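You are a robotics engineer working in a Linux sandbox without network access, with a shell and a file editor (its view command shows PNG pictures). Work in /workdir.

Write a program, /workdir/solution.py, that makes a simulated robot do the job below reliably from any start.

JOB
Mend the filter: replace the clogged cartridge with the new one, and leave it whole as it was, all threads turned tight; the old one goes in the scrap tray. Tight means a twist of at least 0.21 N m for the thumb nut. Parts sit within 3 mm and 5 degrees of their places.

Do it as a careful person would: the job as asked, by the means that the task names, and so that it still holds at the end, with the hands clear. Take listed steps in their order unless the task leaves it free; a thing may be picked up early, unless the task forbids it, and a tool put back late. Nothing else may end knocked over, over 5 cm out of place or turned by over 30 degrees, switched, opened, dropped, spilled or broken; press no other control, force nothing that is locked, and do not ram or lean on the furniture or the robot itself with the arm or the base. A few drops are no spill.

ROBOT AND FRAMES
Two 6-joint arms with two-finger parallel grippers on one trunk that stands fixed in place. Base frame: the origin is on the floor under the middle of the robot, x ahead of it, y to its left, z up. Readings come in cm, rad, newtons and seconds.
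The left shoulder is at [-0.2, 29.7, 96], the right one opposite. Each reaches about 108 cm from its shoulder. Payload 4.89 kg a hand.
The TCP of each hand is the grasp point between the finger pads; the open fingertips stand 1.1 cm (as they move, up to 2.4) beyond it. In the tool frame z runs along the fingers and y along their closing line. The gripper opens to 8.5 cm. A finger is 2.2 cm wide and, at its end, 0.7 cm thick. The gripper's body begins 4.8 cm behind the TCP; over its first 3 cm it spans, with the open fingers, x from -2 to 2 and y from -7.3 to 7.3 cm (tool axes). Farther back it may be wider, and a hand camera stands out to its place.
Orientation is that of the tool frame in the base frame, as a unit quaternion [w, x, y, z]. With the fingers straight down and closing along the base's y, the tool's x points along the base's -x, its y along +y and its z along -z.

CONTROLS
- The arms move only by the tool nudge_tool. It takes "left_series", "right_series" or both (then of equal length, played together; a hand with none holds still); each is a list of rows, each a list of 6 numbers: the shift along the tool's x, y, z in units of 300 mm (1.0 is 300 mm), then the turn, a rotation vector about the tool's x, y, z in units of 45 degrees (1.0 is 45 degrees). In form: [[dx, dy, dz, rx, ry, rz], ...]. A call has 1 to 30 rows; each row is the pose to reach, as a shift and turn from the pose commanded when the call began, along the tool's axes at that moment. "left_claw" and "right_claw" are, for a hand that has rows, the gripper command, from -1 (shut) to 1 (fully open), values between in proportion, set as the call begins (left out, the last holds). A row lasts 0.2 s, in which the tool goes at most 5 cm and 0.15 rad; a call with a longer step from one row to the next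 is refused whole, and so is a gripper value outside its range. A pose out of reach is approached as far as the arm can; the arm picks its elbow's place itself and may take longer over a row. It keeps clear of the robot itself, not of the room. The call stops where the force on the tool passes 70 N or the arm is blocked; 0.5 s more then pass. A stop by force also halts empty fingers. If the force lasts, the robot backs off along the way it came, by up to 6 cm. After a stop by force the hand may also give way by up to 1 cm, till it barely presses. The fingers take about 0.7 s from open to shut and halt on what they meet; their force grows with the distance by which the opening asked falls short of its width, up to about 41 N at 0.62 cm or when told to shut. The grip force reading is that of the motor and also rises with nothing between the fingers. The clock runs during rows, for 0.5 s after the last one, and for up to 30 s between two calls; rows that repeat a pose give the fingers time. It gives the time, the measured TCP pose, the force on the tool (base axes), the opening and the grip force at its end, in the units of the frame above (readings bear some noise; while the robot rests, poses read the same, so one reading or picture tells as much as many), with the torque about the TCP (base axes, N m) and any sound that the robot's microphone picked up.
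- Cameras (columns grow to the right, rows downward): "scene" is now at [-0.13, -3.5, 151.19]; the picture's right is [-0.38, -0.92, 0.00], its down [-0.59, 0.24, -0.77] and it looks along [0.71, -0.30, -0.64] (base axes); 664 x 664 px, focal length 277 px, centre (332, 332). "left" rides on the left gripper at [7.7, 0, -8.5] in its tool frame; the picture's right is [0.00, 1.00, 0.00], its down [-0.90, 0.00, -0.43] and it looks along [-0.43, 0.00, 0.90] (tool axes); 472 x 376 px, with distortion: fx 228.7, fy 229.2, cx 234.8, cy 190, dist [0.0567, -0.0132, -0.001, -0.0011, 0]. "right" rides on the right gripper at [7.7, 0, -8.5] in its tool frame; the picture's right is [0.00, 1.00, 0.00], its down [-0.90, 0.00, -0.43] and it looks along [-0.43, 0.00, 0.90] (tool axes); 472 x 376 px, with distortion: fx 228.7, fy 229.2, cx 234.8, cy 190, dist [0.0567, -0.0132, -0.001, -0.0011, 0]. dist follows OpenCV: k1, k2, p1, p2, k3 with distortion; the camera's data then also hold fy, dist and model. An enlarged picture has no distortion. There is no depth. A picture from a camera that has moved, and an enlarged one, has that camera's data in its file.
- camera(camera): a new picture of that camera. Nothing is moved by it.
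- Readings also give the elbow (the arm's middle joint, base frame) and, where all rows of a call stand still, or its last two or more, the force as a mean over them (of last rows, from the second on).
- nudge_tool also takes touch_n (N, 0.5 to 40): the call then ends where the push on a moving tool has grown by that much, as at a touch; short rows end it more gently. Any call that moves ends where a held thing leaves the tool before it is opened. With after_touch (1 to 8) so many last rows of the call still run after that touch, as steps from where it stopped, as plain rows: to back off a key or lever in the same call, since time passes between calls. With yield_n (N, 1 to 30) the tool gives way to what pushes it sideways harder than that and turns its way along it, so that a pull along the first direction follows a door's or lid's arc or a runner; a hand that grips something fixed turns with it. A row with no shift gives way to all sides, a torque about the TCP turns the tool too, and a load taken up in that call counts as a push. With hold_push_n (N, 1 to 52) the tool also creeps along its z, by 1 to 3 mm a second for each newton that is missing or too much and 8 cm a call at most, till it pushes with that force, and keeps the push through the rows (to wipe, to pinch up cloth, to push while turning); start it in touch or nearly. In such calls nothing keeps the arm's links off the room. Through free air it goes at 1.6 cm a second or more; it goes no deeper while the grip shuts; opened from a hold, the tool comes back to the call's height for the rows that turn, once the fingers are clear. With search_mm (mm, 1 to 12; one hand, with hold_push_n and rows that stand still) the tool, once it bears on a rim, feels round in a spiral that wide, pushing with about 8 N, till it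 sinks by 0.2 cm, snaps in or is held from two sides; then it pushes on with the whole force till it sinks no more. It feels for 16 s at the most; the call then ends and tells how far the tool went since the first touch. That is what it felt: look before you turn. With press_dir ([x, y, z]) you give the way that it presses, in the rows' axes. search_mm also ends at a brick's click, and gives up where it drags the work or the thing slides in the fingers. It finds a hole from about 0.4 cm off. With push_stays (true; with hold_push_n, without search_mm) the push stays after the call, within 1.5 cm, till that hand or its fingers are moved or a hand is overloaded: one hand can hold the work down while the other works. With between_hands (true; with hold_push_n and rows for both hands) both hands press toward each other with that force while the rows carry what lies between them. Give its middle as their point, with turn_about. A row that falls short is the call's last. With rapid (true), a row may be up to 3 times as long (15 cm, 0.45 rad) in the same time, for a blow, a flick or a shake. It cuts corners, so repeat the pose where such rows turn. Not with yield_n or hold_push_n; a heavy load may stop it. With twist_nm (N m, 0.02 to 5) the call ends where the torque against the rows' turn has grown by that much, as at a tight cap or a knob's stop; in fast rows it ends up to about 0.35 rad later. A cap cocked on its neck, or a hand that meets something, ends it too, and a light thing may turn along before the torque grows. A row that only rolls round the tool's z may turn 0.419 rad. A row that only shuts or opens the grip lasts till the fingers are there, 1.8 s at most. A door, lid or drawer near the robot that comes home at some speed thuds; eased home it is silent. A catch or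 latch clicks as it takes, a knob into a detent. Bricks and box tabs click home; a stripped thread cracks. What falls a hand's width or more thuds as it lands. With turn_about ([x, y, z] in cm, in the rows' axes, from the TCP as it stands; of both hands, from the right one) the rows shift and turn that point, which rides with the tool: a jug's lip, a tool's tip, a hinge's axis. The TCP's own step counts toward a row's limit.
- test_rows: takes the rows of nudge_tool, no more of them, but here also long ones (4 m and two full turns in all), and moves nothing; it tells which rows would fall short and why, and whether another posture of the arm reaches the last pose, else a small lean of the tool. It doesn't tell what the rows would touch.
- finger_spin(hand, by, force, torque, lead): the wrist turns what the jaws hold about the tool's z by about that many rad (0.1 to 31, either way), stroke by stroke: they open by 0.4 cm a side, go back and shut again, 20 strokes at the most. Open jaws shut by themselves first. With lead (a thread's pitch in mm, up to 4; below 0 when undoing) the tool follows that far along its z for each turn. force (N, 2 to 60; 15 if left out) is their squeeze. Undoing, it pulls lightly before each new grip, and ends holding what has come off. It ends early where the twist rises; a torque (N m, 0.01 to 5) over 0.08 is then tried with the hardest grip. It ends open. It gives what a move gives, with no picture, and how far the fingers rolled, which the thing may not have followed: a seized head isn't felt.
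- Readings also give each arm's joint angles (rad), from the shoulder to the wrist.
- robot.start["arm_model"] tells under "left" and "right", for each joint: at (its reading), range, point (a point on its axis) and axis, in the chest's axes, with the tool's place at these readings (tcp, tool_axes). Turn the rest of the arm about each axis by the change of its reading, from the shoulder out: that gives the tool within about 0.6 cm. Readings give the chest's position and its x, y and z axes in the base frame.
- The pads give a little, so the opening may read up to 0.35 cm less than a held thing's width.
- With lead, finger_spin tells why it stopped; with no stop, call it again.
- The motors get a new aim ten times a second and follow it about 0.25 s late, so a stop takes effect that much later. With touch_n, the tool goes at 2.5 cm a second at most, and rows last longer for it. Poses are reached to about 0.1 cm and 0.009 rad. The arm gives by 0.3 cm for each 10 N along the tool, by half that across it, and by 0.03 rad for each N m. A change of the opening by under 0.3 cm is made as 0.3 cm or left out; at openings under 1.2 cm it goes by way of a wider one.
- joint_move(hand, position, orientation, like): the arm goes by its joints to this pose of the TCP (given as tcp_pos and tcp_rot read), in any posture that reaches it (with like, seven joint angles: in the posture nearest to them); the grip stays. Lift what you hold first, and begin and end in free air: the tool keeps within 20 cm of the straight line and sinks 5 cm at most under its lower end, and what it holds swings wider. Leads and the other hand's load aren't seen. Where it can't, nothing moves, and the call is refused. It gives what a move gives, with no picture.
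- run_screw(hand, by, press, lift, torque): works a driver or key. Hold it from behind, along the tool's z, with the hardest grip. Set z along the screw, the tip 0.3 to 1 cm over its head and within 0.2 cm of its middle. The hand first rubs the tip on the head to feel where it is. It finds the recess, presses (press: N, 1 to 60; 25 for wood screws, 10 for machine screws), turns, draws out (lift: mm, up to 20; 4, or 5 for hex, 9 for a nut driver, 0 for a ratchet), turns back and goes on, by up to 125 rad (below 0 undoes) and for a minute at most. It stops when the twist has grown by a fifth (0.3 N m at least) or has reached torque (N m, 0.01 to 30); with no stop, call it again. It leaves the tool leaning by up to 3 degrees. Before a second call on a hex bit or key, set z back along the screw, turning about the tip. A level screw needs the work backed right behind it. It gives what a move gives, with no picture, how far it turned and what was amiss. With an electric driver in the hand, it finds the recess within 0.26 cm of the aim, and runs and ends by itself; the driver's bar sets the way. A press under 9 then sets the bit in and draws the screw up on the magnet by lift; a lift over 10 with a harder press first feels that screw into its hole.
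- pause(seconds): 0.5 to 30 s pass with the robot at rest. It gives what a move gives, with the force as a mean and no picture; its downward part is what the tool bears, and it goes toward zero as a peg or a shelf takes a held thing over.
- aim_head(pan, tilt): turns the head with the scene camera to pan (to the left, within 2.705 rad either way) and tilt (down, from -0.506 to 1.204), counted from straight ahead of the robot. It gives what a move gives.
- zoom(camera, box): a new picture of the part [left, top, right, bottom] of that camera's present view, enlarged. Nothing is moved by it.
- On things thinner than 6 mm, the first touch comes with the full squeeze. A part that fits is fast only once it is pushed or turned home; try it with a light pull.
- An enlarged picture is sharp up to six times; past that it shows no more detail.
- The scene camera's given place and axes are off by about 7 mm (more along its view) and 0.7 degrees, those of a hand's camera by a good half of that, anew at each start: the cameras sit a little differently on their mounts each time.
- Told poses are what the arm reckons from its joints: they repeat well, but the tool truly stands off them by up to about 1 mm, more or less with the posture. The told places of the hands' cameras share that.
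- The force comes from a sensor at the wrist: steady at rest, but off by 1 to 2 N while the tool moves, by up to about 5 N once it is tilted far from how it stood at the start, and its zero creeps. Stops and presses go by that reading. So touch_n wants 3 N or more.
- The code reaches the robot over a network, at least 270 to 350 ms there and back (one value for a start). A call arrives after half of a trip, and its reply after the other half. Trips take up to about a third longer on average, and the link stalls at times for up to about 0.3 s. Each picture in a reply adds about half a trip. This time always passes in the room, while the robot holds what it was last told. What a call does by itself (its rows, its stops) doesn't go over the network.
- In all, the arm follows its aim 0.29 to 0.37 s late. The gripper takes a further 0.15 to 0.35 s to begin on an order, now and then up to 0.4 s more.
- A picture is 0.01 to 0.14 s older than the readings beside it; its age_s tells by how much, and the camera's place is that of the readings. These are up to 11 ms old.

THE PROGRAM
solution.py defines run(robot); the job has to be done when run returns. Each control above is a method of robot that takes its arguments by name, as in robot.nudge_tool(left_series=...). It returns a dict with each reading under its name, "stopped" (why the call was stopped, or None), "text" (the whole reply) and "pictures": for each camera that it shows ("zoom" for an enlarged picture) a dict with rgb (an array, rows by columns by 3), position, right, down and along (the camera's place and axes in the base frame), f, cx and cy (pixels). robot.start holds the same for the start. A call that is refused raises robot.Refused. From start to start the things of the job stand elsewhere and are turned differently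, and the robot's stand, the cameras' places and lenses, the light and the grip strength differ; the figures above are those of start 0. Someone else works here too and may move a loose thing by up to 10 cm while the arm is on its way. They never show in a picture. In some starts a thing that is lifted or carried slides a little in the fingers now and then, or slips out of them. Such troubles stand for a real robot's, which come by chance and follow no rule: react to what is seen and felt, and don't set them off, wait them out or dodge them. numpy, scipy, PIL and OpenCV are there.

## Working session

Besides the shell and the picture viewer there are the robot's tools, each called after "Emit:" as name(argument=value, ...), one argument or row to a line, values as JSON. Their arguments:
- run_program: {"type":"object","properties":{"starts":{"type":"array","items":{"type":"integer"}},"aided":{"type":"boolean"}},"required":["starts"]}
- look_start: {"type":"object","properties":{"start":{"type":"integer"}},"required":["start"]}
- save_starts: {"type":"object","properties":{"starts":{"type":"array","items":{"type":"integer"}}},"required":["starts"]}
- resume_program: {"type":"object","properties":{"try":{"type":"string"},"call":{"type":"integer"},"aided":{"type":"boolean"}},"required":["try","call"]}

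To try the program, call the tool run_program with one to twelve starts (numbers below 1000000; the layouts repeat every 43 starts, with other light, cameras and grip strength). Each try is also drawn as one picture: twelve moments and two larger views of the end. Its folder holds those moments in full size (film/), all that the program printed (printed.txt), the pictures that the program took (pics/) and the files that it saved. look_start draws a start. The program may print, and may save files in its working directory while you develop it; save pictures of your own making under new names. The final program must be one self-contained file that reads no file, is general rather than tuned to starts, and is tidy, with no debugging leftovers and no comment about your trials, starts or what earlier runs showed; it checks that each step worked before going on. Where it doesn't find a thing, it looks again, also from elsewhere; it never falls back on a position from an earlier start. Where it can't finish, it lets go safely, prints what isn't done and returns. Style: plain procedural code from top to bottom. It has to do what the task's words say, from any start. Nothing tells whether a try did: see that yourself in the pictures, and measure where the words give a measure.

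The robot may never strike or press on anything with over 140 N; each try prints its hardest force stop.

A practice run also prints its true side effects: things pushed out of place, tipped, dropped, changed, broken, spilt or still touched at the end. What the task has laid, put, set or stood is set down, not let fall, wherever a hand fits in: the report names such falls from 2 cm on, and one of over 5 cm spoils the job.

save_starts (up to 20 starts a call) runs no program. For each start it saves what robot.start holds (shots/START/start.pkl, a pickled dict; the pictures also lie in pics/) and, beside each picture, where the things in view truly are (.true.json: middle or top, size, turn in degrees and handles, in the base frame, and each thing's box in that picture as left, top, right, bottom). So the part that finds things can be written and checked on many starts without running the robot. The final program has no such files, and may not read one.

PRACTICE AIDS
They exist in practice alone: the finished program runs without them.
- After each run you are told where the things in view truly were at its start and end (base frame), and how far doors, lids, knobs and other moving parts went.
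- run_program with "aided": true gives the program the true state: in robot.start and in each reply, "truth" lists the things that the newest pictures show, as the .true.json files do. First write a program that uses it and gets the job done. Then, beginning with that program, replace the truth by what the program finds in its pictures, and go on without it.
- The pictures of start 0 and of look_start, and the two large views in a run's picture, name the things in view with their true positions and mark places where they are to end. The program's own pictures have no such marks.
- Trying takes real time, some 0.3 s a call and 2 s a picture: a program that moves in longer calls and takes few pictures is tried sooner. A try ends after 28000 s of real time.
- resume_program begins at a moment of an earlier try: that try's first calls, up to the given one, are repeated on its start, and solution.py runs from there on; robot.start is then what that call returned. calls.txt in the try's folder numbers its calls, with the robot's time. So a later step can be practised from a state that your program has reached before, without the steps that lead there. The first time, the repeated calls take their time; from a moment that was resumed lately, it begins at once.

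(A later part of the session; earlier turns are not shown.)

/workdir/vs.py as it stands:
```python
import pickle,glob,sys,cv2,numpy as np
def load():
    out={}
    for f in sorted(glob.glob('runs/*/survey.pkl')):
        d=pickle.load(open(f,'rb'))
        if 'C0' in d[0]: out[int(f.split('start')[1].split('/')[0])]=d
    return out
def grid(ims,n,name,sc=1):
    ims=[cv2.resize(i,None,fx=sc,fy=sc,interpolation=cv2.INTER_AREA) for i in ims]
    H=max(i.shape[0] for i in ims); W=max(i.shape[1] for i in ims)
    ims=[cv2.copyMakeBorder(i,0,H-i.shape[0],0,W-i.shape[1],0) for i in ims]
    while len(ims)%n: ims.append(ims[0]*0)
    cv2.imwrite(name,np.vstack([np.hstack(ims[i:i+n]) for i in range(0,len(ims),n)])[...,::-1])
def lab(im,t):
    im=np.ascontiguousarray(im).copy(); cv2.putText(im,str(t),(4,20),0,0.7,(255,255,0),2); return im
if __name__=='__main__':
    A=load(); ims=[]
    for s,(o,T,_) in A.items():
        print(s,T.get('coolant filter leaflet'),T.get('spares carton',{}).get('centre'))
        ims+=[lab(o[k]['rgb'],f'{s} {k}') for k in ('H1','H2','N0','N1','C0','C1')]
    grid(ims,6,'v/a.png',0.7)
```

```bash
cd /workdir; python3 - <<'E'
from vs import *
A=load()
grid([lab(o['H1']['rgb'][60:330],s) for s,(o,T,_) in A.items()],6,'v/a.png',0.7)
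grid([lab(o['C0']['rgb'],s) for s,(o,T,_) in A.items()],7,'v/b.png',0.55)
for s,(o,T,_) in A.items():
    L=T.get('coolant filter leaflet'); f=T['thumb nut']['centre']
    print(s,'leaf',L and (L['centre'][:2],L['yaw']),'carton',T.get('spares carton',{}).get('centre'),'F',f[:2],'tray',T.get('scrap tray',{}).get('centre'))
E
```

```text
46 leaf ([103.5, -22.1], -89.0) carton [107.8, -17.8, 118.5] F [85.7, -26.2] tray [85.8, 10.6, 75.7]
67 leaf ([103.7, -29.5], -90.0) carton [107.8, -27.8, 118.5] F [82.7, -26.9] tray [83.8, 2.3, 75.7]
82 leaf ([108.7, -30.3], -89.0) carton [112.8, -22.8, 118.5] F [90.4, -39.0] tray [87.6, 0.2, 75.7]
85 leaf ([102.9, -15.4], -87.0) carton [107.8, -17.8, 118.5] F [81.5, -24.5] tray [89.3, 15.5, 75.7]
43 leaf ([97.9, -32.2], -89.0) carton [102.8, -27.8, 118.5] F [79.9, -26.8] tray [85.3, 4.5, 75.7]
44 leaf ([102.1, -18.5], -93.0) carton [107.8, -17.8, 118.5] F [81.9, -18.5] tray [87.1, 14.1, 75.7]
45 leaf ([102.3, -30.3], -90.0) carton [107.8, -27.8, 118.5] F [84.0, -30.3] tray [85.9, 3.7, 75.7]
47 leaf ([102.8, -14.5], -88.0) carton [107.8, -17.8, 118.5] F [83.4, -18.2] tray [81.4, 11.1, 75.7]
48 leaf ([102.7, -11.3], -90.0) carton [107.8, -17.8, 118.5] F [82.6, -16.4] tray [82.8, 11.1, 75.7]
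49 leaf ([93.9, -12.1], -91.0) carton [97.8, -17.8, 118.5] F [71.8, -13.3] tray [73.1, 9.8, 75.7]
50 leaf ([108.3, -22.0], -86.0) carton [112.8, -22.8, 118.5] F [86.5, -15.7] tray [91.5, 11.2, 75.7]
51 leaf ([98.2, -25.7], -90.0) carton [102.8, -17.8, 118.5] F [77.9, -27.3] tray None
52 leaf ([97.6, -15.9], -88.0) carton [102.8, -17.8, 118.5] F [77.1, -17.7] tray [83.5, 14.5, 75.7]
53 leaf ([103.8, -20.8], -88.0) carton [107.8, -17.8, 118.5] F [83.1, -18.2] tray [83.2, 16.0, 75.7]
54 leaf ([98.6, -33.1], -93.0) carton [102.8, -27.8, 118.5] F [77.6, -26.5] tray [82.2, 1.5, 75.7]
55 leaf ([103.2, -18.4], -92.0) carton [107.8, -17.8, 118.5] F [82.6, -12.4] tray [91.0, 14.5, 75.7]
56 leaf ([103.5, -30.7], -90.0) carton [107.8, -27.8, 118.5] F [83.7, -28.1] tray [86.1, 0.3, 75.7]
57 leaf ([102.7, -12.9], -87.0) carton [107.8, -17.8, 118.5] F [81.9, -20.9] tray [83.3, 9.1, 75.7]
58 leaf ([93.0, -18.9], -88.0) carton [97.8, -17.8, 118.5] F [72.6, -14.8] tray [74.8, 15.2, 75.7]
59 leaf ([103.8, -22.8], -87.0) carton [107.8, -17.8, 118.5] F [82.4, -18.1] tray [85.0, 11.9, 75.7]
60 leaf ([103.4, -22.7], -89.0) carton [107.8, -22.8, 118.5] F [83.6, -19.9] tray [82.2, 9.0, 75.7]
62 leaf ([103.1, -26.2], -94.0) carton [107.8, -27.8, 118.5] F [84.4, -28.5] tray [82.0, -3.3, 75.7]
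65 leaf ([97.6, -24.2], -90.0) carton [102.8, -17.8, 118.5] F [77.6, -22.8] tray [76.9, 11.2, 75.7]
66 leaf ([101.9, -24.1], -90.0) carton [107.8, -17.8, 118.5] F [82.4, -11.9] tray [79.0, 16.4, 75.7]
68 leaf ([109.3, -18.4], -88.0) carton [112.8, -22.8, 118.5] F [88.2, -34.3] tray None
69 leaf ([104.0, -11.4], -87.0) carton [107.8, -17.8, 118.5] F [82.7, -23.7] tray [79.6, 15.4, 75.7]
71 leaf ([102.3, -17.8], -91.0) carton [107.8, -17.8, 118.5] F [82.8, -18.9] tray [90.0, 13.1, 75.7]
72 leaf ([99.2, -35.5], -91.0) carton [102.8, -27.8, 118.5] F [78.1, -39.8] tray [80.1, -3.9, 75.7]
73 leaf ([107.6, -29.4], -90.0) carton [112.8, -22.8, 118.5] F [86.3, -25.5] tray [92.6, 10.2, 75.7]
74 leaf ([111.0, -26.0], -90.0) carton [117.8, -17.8, 118.5] F [90.2, -31.4] tray None
75 leaf ([103.9, -31.3], -90.0) carton [107.8, -27.8, 118.5] F [82.2, -27.6] tray [83.2, -2.1, 75.7]
77 leaf ([103.9, -15.0], -90.0) carton [107.8, -17.8, 118.5] F [83.5, -18.3] tray [83.8, 12.7, 75.7]
79 leaf ([107.4, -24.6], -89.0) carton [112.8, -17.8, 118.5] F [85.9, -24.1] tray [91.6, 15.8, 75.7]
83 leaf ([109.0, -16.0], -92.0) carton [112.8, -22.8, 118.5] F [87.5, -21.0] tray [89.6, 9.4, 75.7]
84 leaf ([103.5, -11.4], -90.0) carton [107.8, -17.8, 118.5] F [82.3, -31.2] tray [81.1, 4.8, 75.7]
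```

View /workdir/v/a.png

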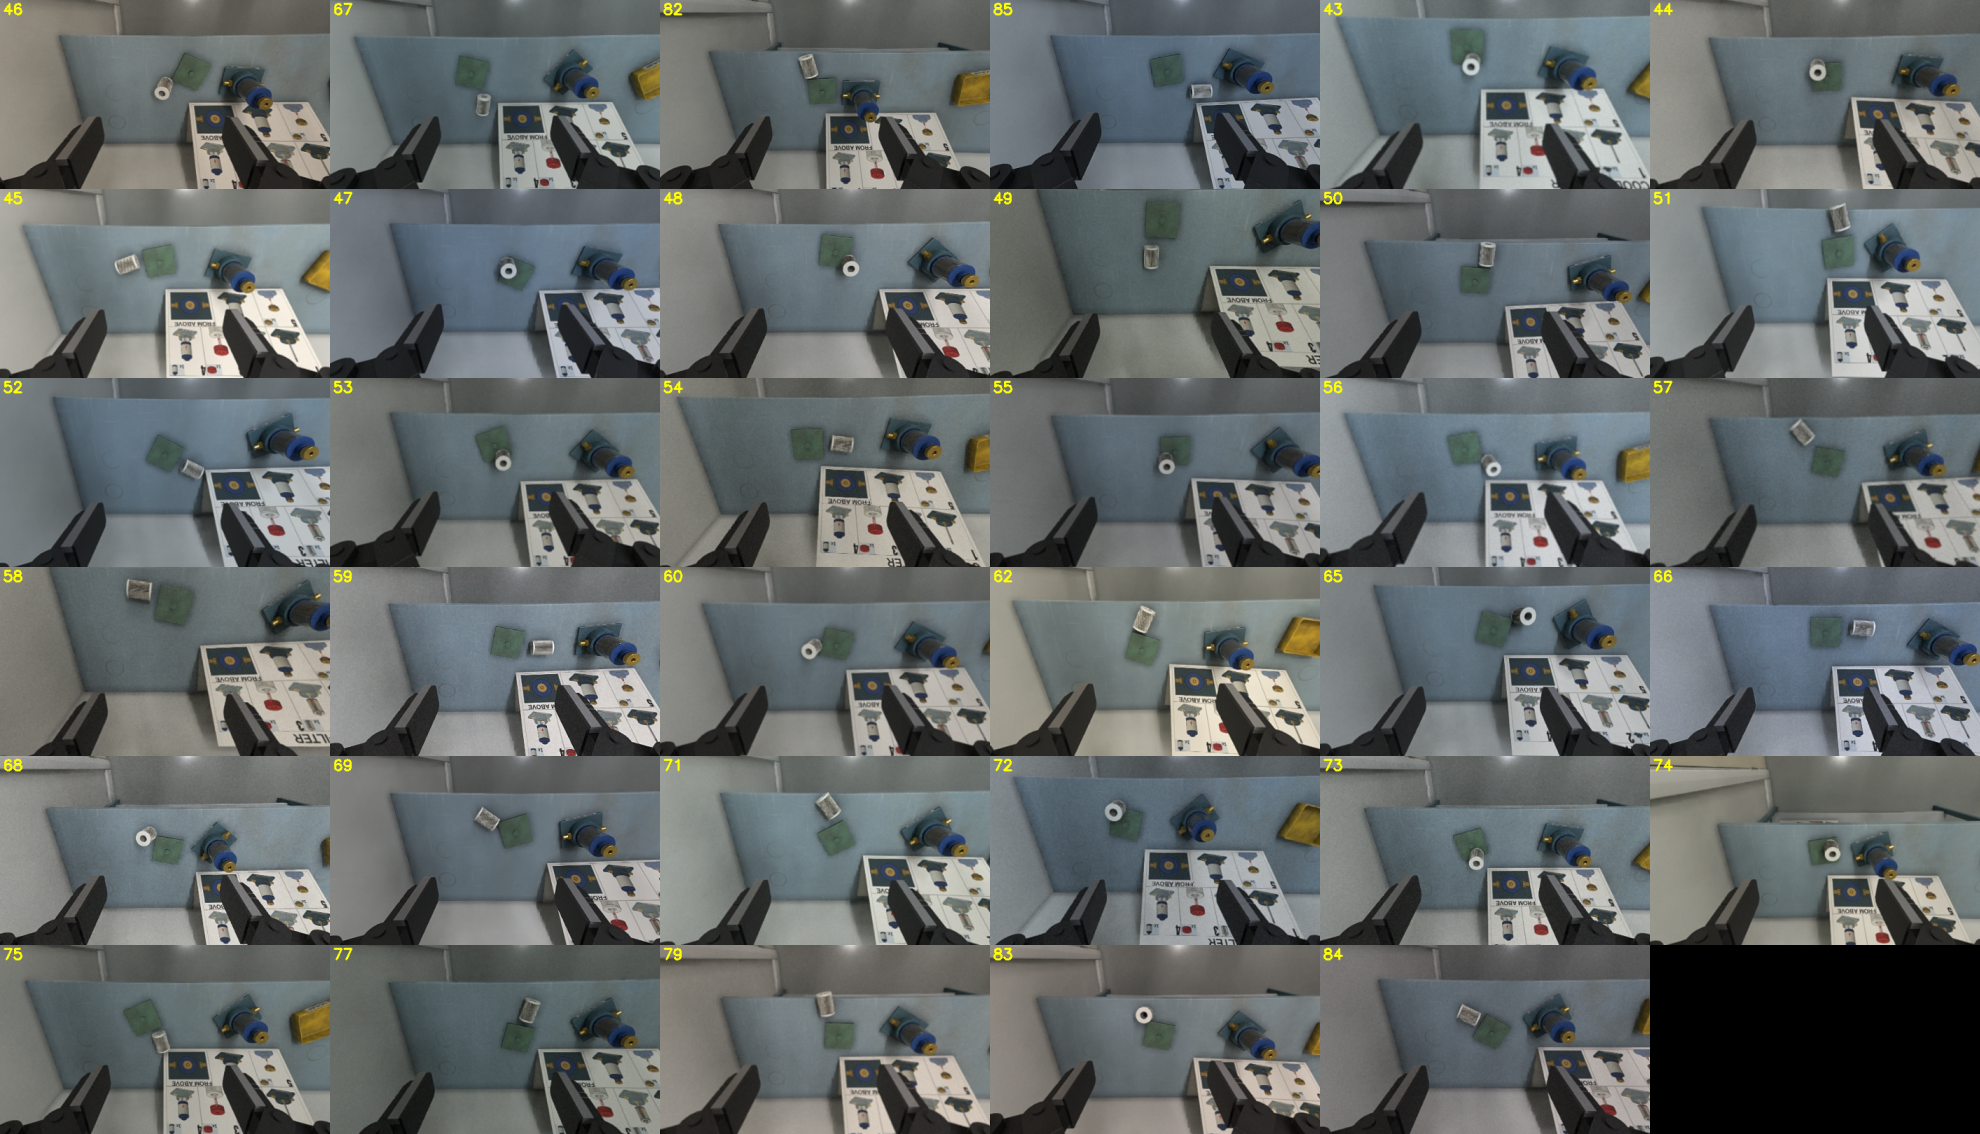

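View /workdir/v/b.png

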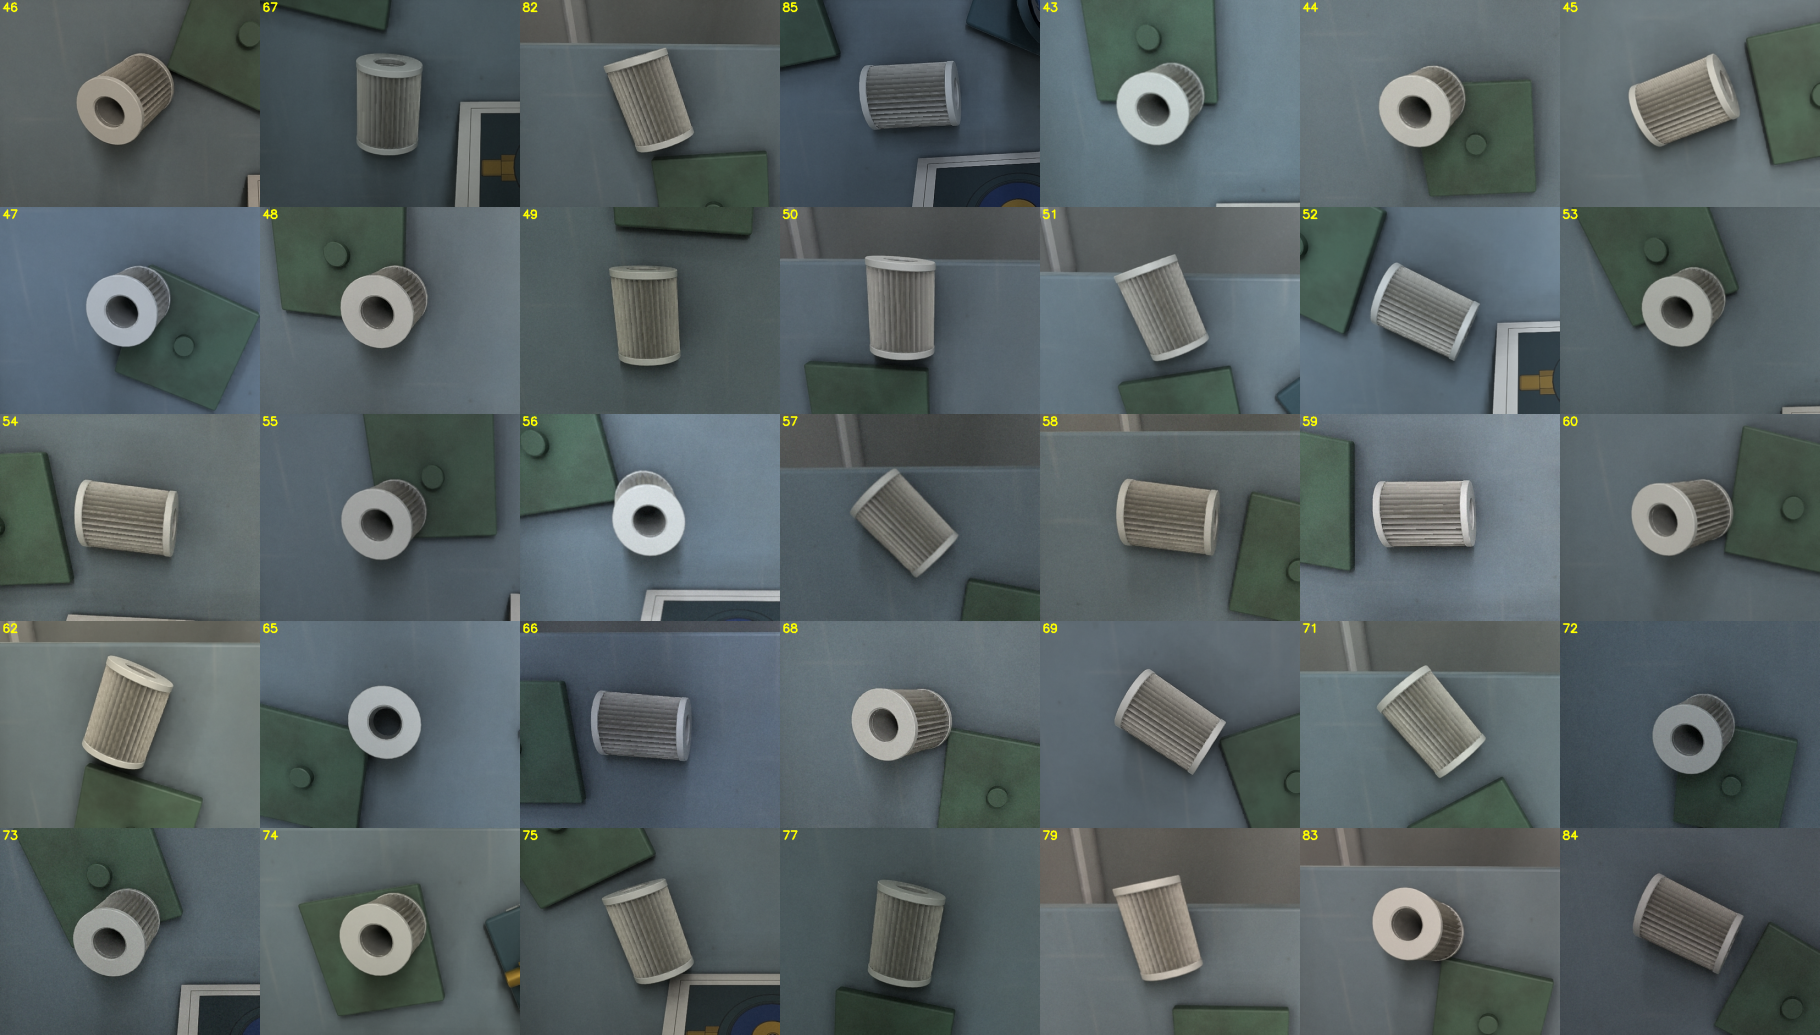

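```bash
cd /workdir
cat > prof.py <<'E'
import json,cv2,numpy as np
from scipy.optimize import least_squares
def load(f):
    j=json.load(open(f+'.json')); j={k:np.array(v) for k,v in j.items()}; j['rgb']=cv2.imread(f+'.png')[...,::-1]; return j
def proj(p,X):
    d=X-p['position']; z=d@p['along']; return np.stack([p['cx']-.5+p['f']*(d@p['right'])/z,p['cy']-.5+p['f']*(d@p['down'])/z],-1)
def ortho(p,c,z,half,n=500):
    g=np.linspace(-half,half,n); X=np.stack(np.broadcast_arrays(c[0]+g[:,None],c[1]+g[None,:],z),-1)
    uv=proj(p,X).astype(np.float32); return cv2.remap(np.ascontiguousarray(p['rgb']),uv[...,0],uv[...,1],cv2.INTER_CUBIC)
P='runs/011_start0/pics/'
ims=[]
for f,c,z,h in (('084',(72,-42),75.8,2.5),('090',(79.9,-26.8),88.1,2.5),('103',(71,-14.1),84.1,2.5),('124',(68,-30.1),75.4,2.5),('127',(79.9,-26.8),84.6,2.5),('103',(71,-14.1),82.6,5),('127',(79.9,-26.8),78.6,5),('106',(79.9,-26.8),89.3,2.5)):
    im=ortho(load(P+f+'_zoom'),c,z,h)
    for k in range(0,500,50): im[k,::4]=255; im[::4,k]=255
    ims.append(im)
cv2.imwrite('v/a.png',np.vstack([np.hstack(ims[:4]),np.hstack(ims[4:])])[...,::-1])
E
python3 prof.py; python3 - <<'E'
from vs import *
A=load()
def proj(p,X):
    d=np.array(X)-p['position']; z=d@p['along']; return int(p['cx']+p['f']*(d@p['right'])/z),int(p['cy']+p['f']*(d@p['down'])/z)
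def col(p,X,k=1):
    u,v=proj(p,X); return np.log(np.median(p['rgb'][v-k:v+k+1,u-k:u+k+1].reshape(-1,3),0)+8)
R={}
for s,(o,T,_) in A.items():
    F=np.array(T['thumb nut']['centre'])*[1,1,0]; L=np.array(T['coolant filter leaflet']['centre']); fx=T['spares carton']['centre'][0]-37.6
    p=o['H2']; t=np.median([col(p,[fx+d,y,74],2) for d in (2,4,6) for y in range(-40,10,4)],0)
    def add(n,c): R.setdefault(n,[]).append([c[0]-c[1]-t[0]+t[1],c[2]-c[1]-t[2]+t[1],c[1]-t[1]])
    R.setdefault('table abs',[]).append([t[0]-t[1],t[2]-t[1],t[1]])
    add('nut',col(p,F+[0,1,89.9],0)); add('blue',col(p,F+[-2.3,0,86.6],0)); add('floor',col(p,[fx-4,-10,74],3))
    if 'scrap tray' in T: add('tray',col(p,np.array(T['scrap tray']['centre'])-[0,0,1.3],3))
    add('leaf',col(p,[L[0]-9.65+2.0,L[1]+11,79.5],2))
    p=o['H1']; t=np.median([col(p,[fx+d,y,74],2) for d in (2,4,6) for y in range(-75,-30,4)],0)
    add('board',col(p,np.array(T['cartridge board']['centre']),3)); add('cart',col(p,np.array(T['new cartridge']['centre']),2))
    for y in (-80,-70): add('table far',col(p,[fx+30,y,74],3))
np.set_printoptions(precision=2,suppress=True)
for n,v in R.items(): print(n,*np.percentile(v,[0,10,50,90,100],axis=0).T)
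E
```

```text
table abs [-0.15 -0.15 -0.1  -0.05 -0.02] [-0.03 -0.01  0.04  0.08  0.13] [4.62 4.73 4.86 5.03 5.12]
nut [0.21 0.23 0.27 0.3  0.31] [-0.8  -0.78 -0.72 -0.56 -0.42] [-0.59 -0.35 -0.26 -0.18 -0.07]
blue [-0.37 -0.34 -0.28 -0.24 -0.12] [0.33 0.44 0.48 0.49 0.52] [-1.05 -0.97 -0.8  -0.65 -0.59]
floor [0.04 0.06 0.07 0.09 0.1 ] [-0.06 -0.06 -0.04 -0.03  0.  ] [-0.27 -0.25 -0.19 -0.06  0.56]
tray [0.24 0.28 0.3  0.31 0.32] [-1.09 -1.05 -1.01 -0.95 -0.87] [-0.1  -0.02  0.04  0.11  0.13]
leaf [0.07 0.1  0.11 0.12 0.13] [-0.09 -0.08 -0.07 -0.06 -0.05] [0.2  0.24 0.34 0.42 0.49]
board [-0.13 -0.11 -0.1  -0.08 -0.04] [-0.22 -0.21 -0.21 -0.19 -0.17] [-0.81 -0.38 -0.31 -0.24 -0.23]
cart [0.09 0.11 0.12 0.14 0.2 ] [-0.14 -0.12 -0.11 -0.07 -0.07] [-1.51 -0.3  -0.13  0.43  0.47]
table far [-0.02 -0.01  0.    0.09  0.13] [-0.1  -0.04 -0.    0.01  0.02] [-1.18 -0.36 -0.24 -0.13 -0.09]
```

View /workdir/v/a.png

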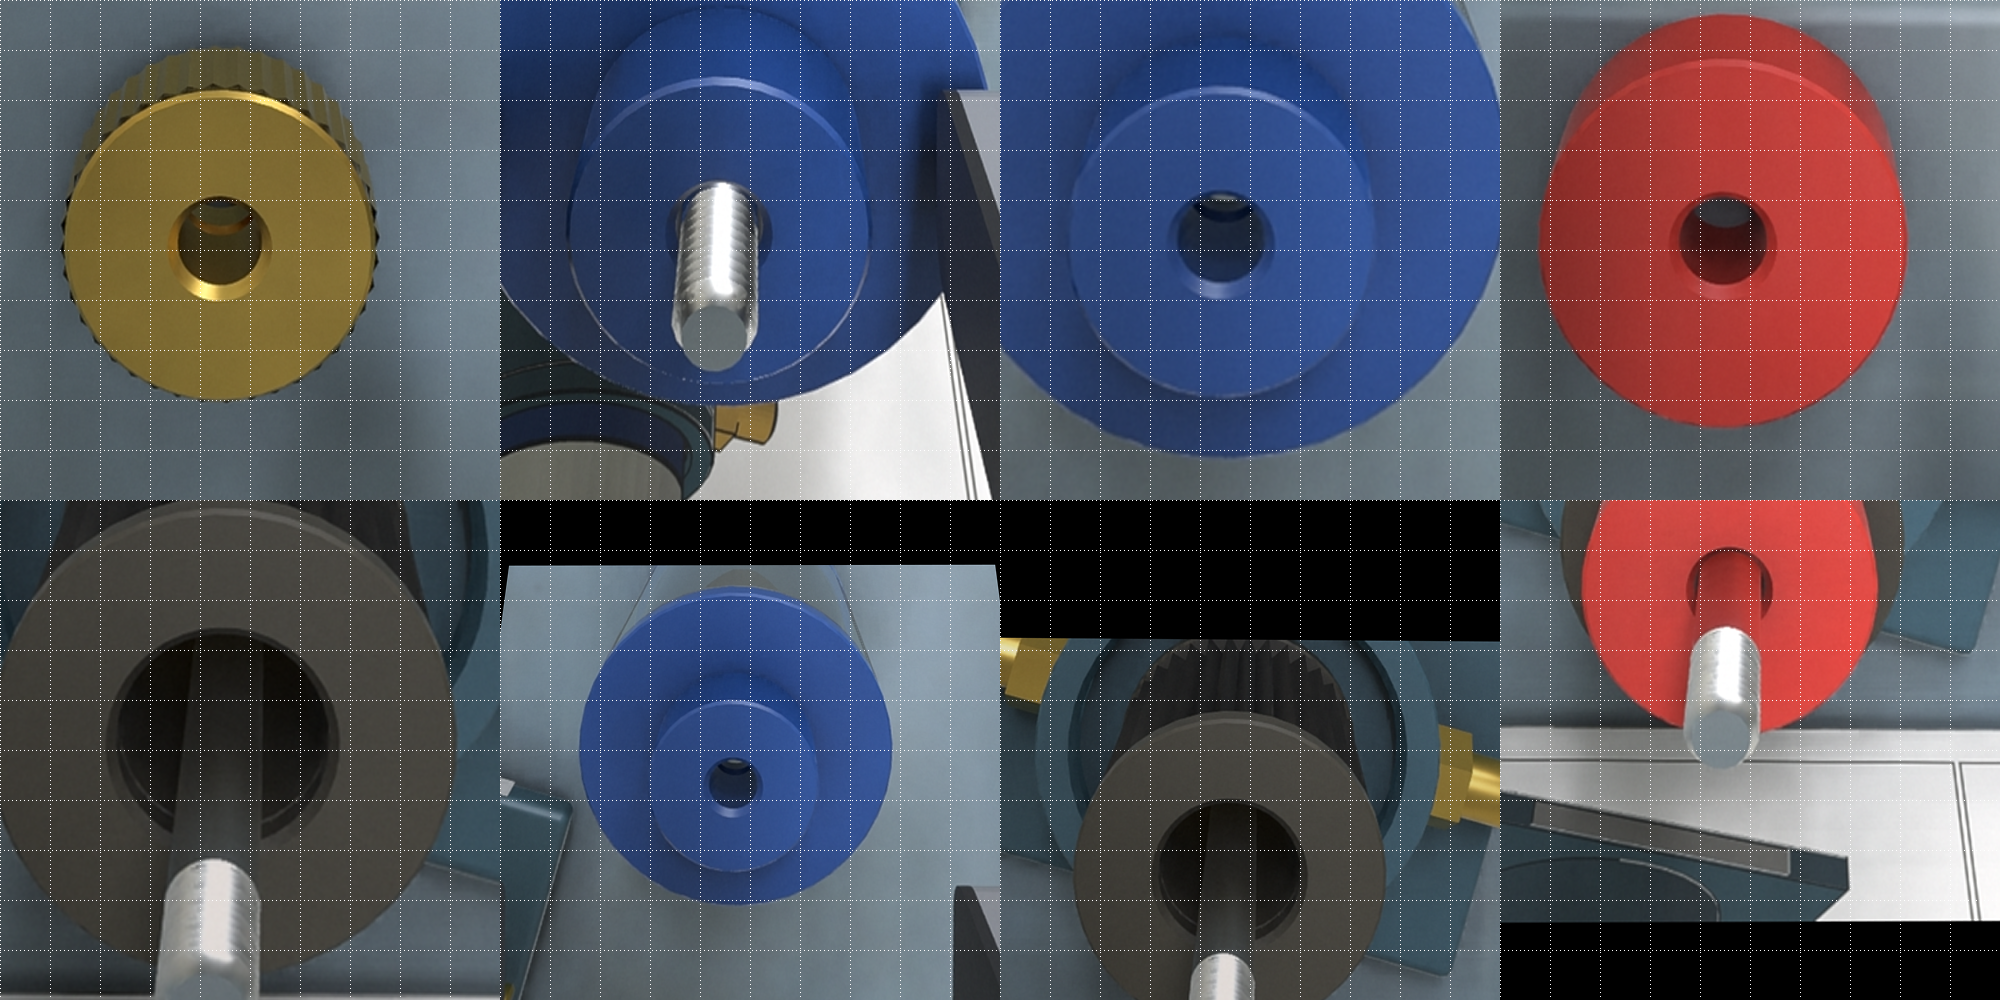

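```bash
cd /workdir && ls && cat lib0.py lib1.py vs.py tile.py && cat solution.py
```

```text
lib0.py
lib1.py
mont.py
pics
prof.py
runs
shots
solution.py
start0
summ.py
tile.py
v
vs.py
import numpy as np
from scipy.spatial.transform import Rotation as Rot
np.set_printoptions(precision=2, suppress=True)
S = {}
D = np.diag([-1., 1, -1])
def Rz(a): return Rot.from_euler('z', a, degrees=True).as_matrix()
def Ry(a): return Rot.from_euler('y', a, degrees=True).as_matrix()
def pose(h='right'):
    r = S['r']; q = r[h+'_tcp_rot']
    return np.array(r[h+'_tcp_pos'], float), Rot.from_quat([q[1], q[2], q[3], q[0]]).as_matrix()
def show(tag, r, h='right'):
    S['r'] = r
    extra = [l[:150] for l in r['text'].split('\n') if not l.startswith(('left_', 'right_', 'chest', 'head', 'clock', 'right joints', 'left joints'))]
    p, R = pose(h)
    print(tag, r['clock'], p, Rot.from_matrix(R @ D.T).as_rotvec(degrees=True), 'F', r.get(h+'_mean force', r[h+'_force']), 'T', r[h+'_wrist_torque'], 'w', r[h+'_grip_width'], r[h+'_finger_force'], 'j6', r[h+'_joint angles'][6], extra or '')
    return r
def proj(p, X):
    d = np.array(X) - p['position']; z = d @ p['along']
    return np.array([p['cx'] + p['f'] * (d @ p['right']) / z, p['cy'] + p['f'] * (d @ p['down']) / z])
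def go(robot, P, R=D, h='right', step=4.0, w=None, hold=1, **kw):
    p0, R0 = pose(h)
    d = R0.T @ (np.array(P) - p0); rv = Rot.from_matrix(R0.T @ R).as_rotvec()
    n = int(max(np.linalg.norm(d) / step, np.linalg.norm(rv) / 0.14)) + 1
    rows = [list(d * k / n / 30) + list(rv * k / n / (np.pi / 4)) for k in range(1, n + 1)]
    rows += [rows[-1]] * hold
    if w is not None: kw[h + '_claw'] = w / 8.5 * 2 - 1
    return show('go %s' % np.array(P), robot.nudge_tool(**{h + '_series': rows}, **kw), h)
def roll(robot, a, dz=0, h='right', rate=0.4, hold=2, **kw):
    n = max(int(abs(a) / rate) + 1, int(abs(dz) / 0.3) + 1)
    rows = [[0, 0, dz * k / n / 30, 0, 0, a * k / n / (np.pi / 4)] for k in range(1, n + 1)]
    rows += [rows[-1]] * hold
    return show('roll %.2f %.2f' % (a, dz), robot.nudge_tool(**{h + '_series': rows}, **kw), h)
def grip(robot, w, h='right', n=3):
    return show('grip %s' % w, robot.nudge_tool(**{h + '_series': [[0]*6]*n, h + '_claw': w / 8.5 * 2 - 1}), h)
def snap(robot, X, half, cam='right'):
    p, R = pose(cam)
    c = dict(position=p + R @ [7.7, 0, -8.5], right=R @ [0, 1, 0], down=R @ [-.902, 0, -.431], along=R @ [-.431, 0, .902], f=228.7, cx=235, cy=190)
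    u, v = proj(c, X); a = half * c['f'] / ((np.array(X) - c['position']) @ c['along'])
    box = [max(0, int(u - a * 1.255)), max(0, int(v - a)), min(472, int(u + a * 1.255)), min(376, int(v + a))]
    return robot.zoom(camera=cam, box=box)
def scene(robot, X, w):
    u, v = proj(S['scene'], X)
    return robot.zoom(camera='scene', box=[int(u - w), int(v - w), int(u + w), int(v + w)])
def truth(r):
    for t in r.get('truth', []):
        if 'centre' in t: print('   ', t['name'], t['centre'], t['size'], t['yaw'], t['tilt'], t['foot_top_z'])
def only(r, *names):
    for t in r.get('truth', []):
        if 'centre' in t and t['name'] in names: print('   ', t['name'], t['centre'], t['yaw'], t['tilt'], t['foot_top_z'])
C = {}
def mv(robot, P, R=D, h='right', step=4.0, w=None, hold=2, quiet=False, **kw):
    if h not in C: C[h] = pose(h)
    p0, R0 = C[h]
    d = R0.T @ (np.array(P) - p0); rv = Rot.from_matrix(R0.T @ R).as_rotvec()
    n = int(max(np.linalg.norm(d) / step, np.linalg.norm(rv) / 0.14)) + 1
    rows = [list(d * k / n / 30) + list(rv * k / n / (np.pi / 4)) for k in range(1, n + 1)]
    rows += [rows[-1]] * hold
    if w is not None: kw[h + '_claw'] = w / 8.5 * 2 - 1
    r = robot.nudge_tool(**{h + '_series': rows}, **kw)
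    S['r'] = r
    p, Rm = pose(h)
    C[h] = (np.array(P, float), R) if not r['stopped'] else (p, R)
    if not quiet: print('mv', np.array(P), r['clock'], 'err', p - P, Rot.from_matrix(Rm @ R.T).as_rotvec(degrees=True), 'F', r.get(h+'_mean force', r[h+'_force']), r['stopped'])
    return r
import pickle,glob,sys,cv2,numpy as np
def load():
    out={}
    for f in sorted(glob.glob('runs/*/survey.pkl')):
        d=pickle.load(open(f,'rb'))
        if 'C0' in d[0]: out[int(f.split('start')[1].split('/')[0])]=d
    return out
def grid(ims,n,name,sc=1):
    ims=[cv2.resize(i,None,fx=sc,fy=sc,interpolation=cv2.INTER_AREA) for i in ims]
    H=max(i.shape[0] for i in ims); W=max(i.shape[1] for i in ims)
    ims=[cv2.copyMakeBorder(i,0,H-i.shape[0],0,W-i.shape[1],0) for i in ims]
    while len(ims)%n: ims.append(ims[0]*0)
    cv2.imwrite(name,np.vstack([np.hstack(ims[i:i+n]) for i in range(0,len(ims),n)])[...,::-1])
def lab(im,t):
    im=np.ascontiguousarray(im).copy(); cv2.putText(im,str(t),(4,20),0,0.7,(255,255,0),2); return im
if __name__=='__main__':
    A=load(); ims=[]
    for s,(o,T,_) in A.items():
        print(s,T.get('coolant filter leaflet'),T.get('spares carton',{}).get('centre'))
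        ims+=[lab(o[k]['rgb'],f'{s} {k}') for k in ('H1','H2','N0','N1','C0','C1')]
    grid(ims,6,'v/a.png',0.7)
import sys,cv2,numpy as np,os
out=sys.argv[1]; n=int(sys.argv[2]); sc=float(sys.argv[3])
ims=[]
for f in sys.argv[4:]:
    im=cv2.imread(f); im=cv2.resize(im,None,fx=sc,fy=sc,interpolation=cv2.INTER_CUBIC if sc>=1 else cv2.INTER_AREA)
    cv2.putText(im,f.replace('runs/','').replace('/pics/',' ').replace('.png',''),(4,14),0,0.45,(0,255,255),1); ims.append(im)
H=max(i.shape[0] for i in ims); W=max(i.shape[1] for i in ims)
ims=[cv2.copyMakeBorder(i,0,H-i.shape[0],0,W-i.shape[1],0) for i in ims]
while len(ims)%n: ims.append(ims[0]*0)
cv2.imwrite(out,np.vstack([np.hstack(ims[i:i+n]) for i in range(0,len(ims),n)]))
import numpy as np
from scipy.spatial.transform import Rotation as Rot
np.set_printoptions(precision=2, suppress=True)
S = {}
D = np.diag([-1., 1, -1])
def Rz(a): return Rot.from_euler('z', a, degrees=True).as_matrix()
def Ry(a): return Rot.from_euler('y', a, degrees=True).as_matrix()
def pose(h='right'):
    r = S['r']; q = r[h+'_tcp_rot']
    return np.array(r[h+'_tcp_pos'], float), Rot.from_quat([q[1], q[2], q[3], q[0]]).as_matrix()
def show(tag, r, h='right'):
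    S['r'] = r
    extra = [l[:150] for l in r['text'].split('\n') if not l.startswith(('left_', 'right_', 'chest', 'head', 'clock', 'right joints', 'left joints'))]
    p, R = pose(h)
    print(tag, r['clock'], p, Rot.from_matrix(R @ D.T).as_rotvec(degrees=True), 'F', r.get(h+'_mean force', r[h+'_force']), 'T', r[h+'_wrist_torque'], 'w', r[h+'_grip_width'], r[h+'_finger_force'], 'j6', r[h+'_joint angles'][6], extra or '')
    return r
def proj(p, X):
    d = np.array(X) - p['position']; z = d @ p['along']
    return np.array([p['cx'] + p['f'] * (d @ p['right']) / z, p['cy'] + p['f'] * (d @ p['down']) / z])
def go(robot, P, R=D, h='right', step=4.0, w=None, hold=1, **kw):
    p0, R0 = pose(h)
    d = R0.T @ (np.array(P) - p0); rv = Rot.from_matrix(R0.T @ R).as_rotvec()
    n = int(max(np.linalg.norm(d) / step, np.linalg.norm(rv) / 0.14)) + 1
    rows = [list(d * k / n / 30) + list(rv * k / n / (np.pi / 4)) for k in range(1, n + 1)]
    rows += [rows[-1]] * hold
    if w is not None: kw[h + '_claw'] = w / 8.5 * 2 - 1
    return show('go %s' % np.array(P), robot.nudge_tool(**{h + '_series': rows}, **kw), h)
def roll(robot, a, dz=0, h='right', rate=0.4, hold=2, **kw):
    n = max(int(abs(a) / rate) + 1, int(abs(dz) / 0.3) + 1)
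    rows = [[0, 0, dz * k / n / 30, 0, 0, a * k / n / (np.pi / 4)] for k in range(1, n + 1)]
    rows += [rows[-1]] * hold
    return show('roll %.2f %.2f' % (a, dz), robot.nudge_tool(**{h + '_series': rows}, **kw), h)
def grip(robot, w, h='right', n=3):
    return show('grip %s' % w, robot.nudge_tool(**{h + '_series': [[0]*6]*n, h + '_claw': w / 8.5 * 2 - 1}), h)
def snap(robot, X, half, cam='right'):
    p, R = pose(cam)
    c = dict(position=p + R @ [7.7, 0, -8.5], right=R @ [0, 1, 0], down=R @ [-.902, 0, -.431], along=R @ [-.431, 0, .902], f=228.7, cx=235, cy=190)
    u, v = proj(c, X); a = half * c['f'] / ((np.array(X) - c['position']) @ c['along'])
    box = [max(0, int(u - a * 1.255)), max(0, int(v - a)), min(472, int(u + a * 1.255)), min(376, int(v + a))]
    return robot.zoom(camera=cam, box=box)
def scene(robot, X, w):
    u, v = proj(S['scene'], X)
    return robot.zoom(camera='scene', box=[int(u - w), int(v - w), int(u + w), int(v + w)])
def truth(r):
    for t in r.get('truth', []):
        if 'centre' in t: print('   ', t['name'], t['centre'], t['size'], t['yaw'], t['tilt'], t['foot_top_z'])
def only(r, *names):
    for t in r.get('truth', []):
        if 'centre' in t and t['name'] in names: print('   ', t['name'], t['centre'], t['yaw'], t['tilt'], t['foot_top_z'])
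C = {}
def mv(robot, P, R=D, h='right', step=4.0, w=None, hold=2, quiet=False, **kw):
    if h not in C: C[h] = pose(h)
    p0, R0 = C[h]
    d = R0.T @ (np.array(P) - p0); rv = Rot.from_matrix(R0.T @ R).as_rotvec()
    n = int(max(np.linalg.norm(d) / step, np.linalg.norm(rv) / 0.14)) + 1
    rows = [list(d * k / n / 30) + list(rv * k / n / (np.pi / 4)) for k in range(1, n + 1)]
    rows += [rows[-1]] * hold
    if w is not None: kw[h + '_claw'] = w / 8.5 * 2 - 1
    r = robot.nudge_tool(**{h + '_series': rows}, **kw)
    S['r'] = r
    p, Rm = pose(h)
    C[h] = (np.array(P, float), R) if not r['stopped'] else (p, R)
    if not quiet: print('mv', np.array(P), r['clock'], 'err', p - P, Rot.from_matrix(Rm @ R.T).as_rotvec(degrees=True), 'F', r.get(h+'_mean force', r[h+'_force']), r['stopped'])
    return r
import json, pickle
def run(robot):
    S['r'] = r = robot.start
    out = {}; T = {}; TCP = {}
    def keep(k, r):
        out[k] = list(r['pictures'].values())[0]; TCP[k] = pose()
        for t in r.get('truth', []):
            if 'centre' in t: T[t['name']] = t
    q = dict(quiet=True)
    mv(robot, [48, 42, 118], h='left', hold=0, **q)
    mv(robot, [72, -52, 118], **q)
    robot.aim_head(pan=-0.28, tilt=0.68)
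    keep('S', robot.zoom(camera='scene', box=[172, 172, 492, 492]))
    keep('H1', robot.camera(camera='right'))
    F = np.array(T['thumb nut']['centre']); F[2] = 0
    u, v = proj(out['S'], F + [15, 0, 88]) * 320 / 664 + 172
    keep('L', robot.zoom(camera='scene', box=[int(u - 40), int(v - 40), int(u + 40), int(v + 40)]))
    mv(robot, [72, -14, 118], **q)
    keep('H2', robot.camera(camera='right'))
    rng = np.random.default_rng(); G = F + np.r_[rng.normal(0, 0.5, 2), 0]
    mv(robot, G + [-6, 0, 104], **q)
    keep('N0', snap(robot, G + [0, 0, 89], 6))
    for k, a in enumerate((-100, 0, 100)):
        mv(robot, F + [0, 0, 94], Rz(a) @ D, **q)
        keep('N%d' % (k + 1), snap(robot, F + [0, 0, 89.9], 3))
    mv(robot, F + [-6, 0, 104], **q)
    Cc = np.array(T['new cartridge']['centre'])
    for k, dy in enumerate((8, -8)):
        P = np.array([Cc[0] + 2, Cc[1] + dy, 100]); d = P[:2] - [6, -42]; P[:2] = [6, -42] + d * min(1, 84 / np.linalg.norm(d))
        mv(robot, P, **q)
        keep('C%d' % k, snap(robot, Cc, 8))
    pickle.dump((out, T, TCP), open('survey.pkl', 'wb'))
```

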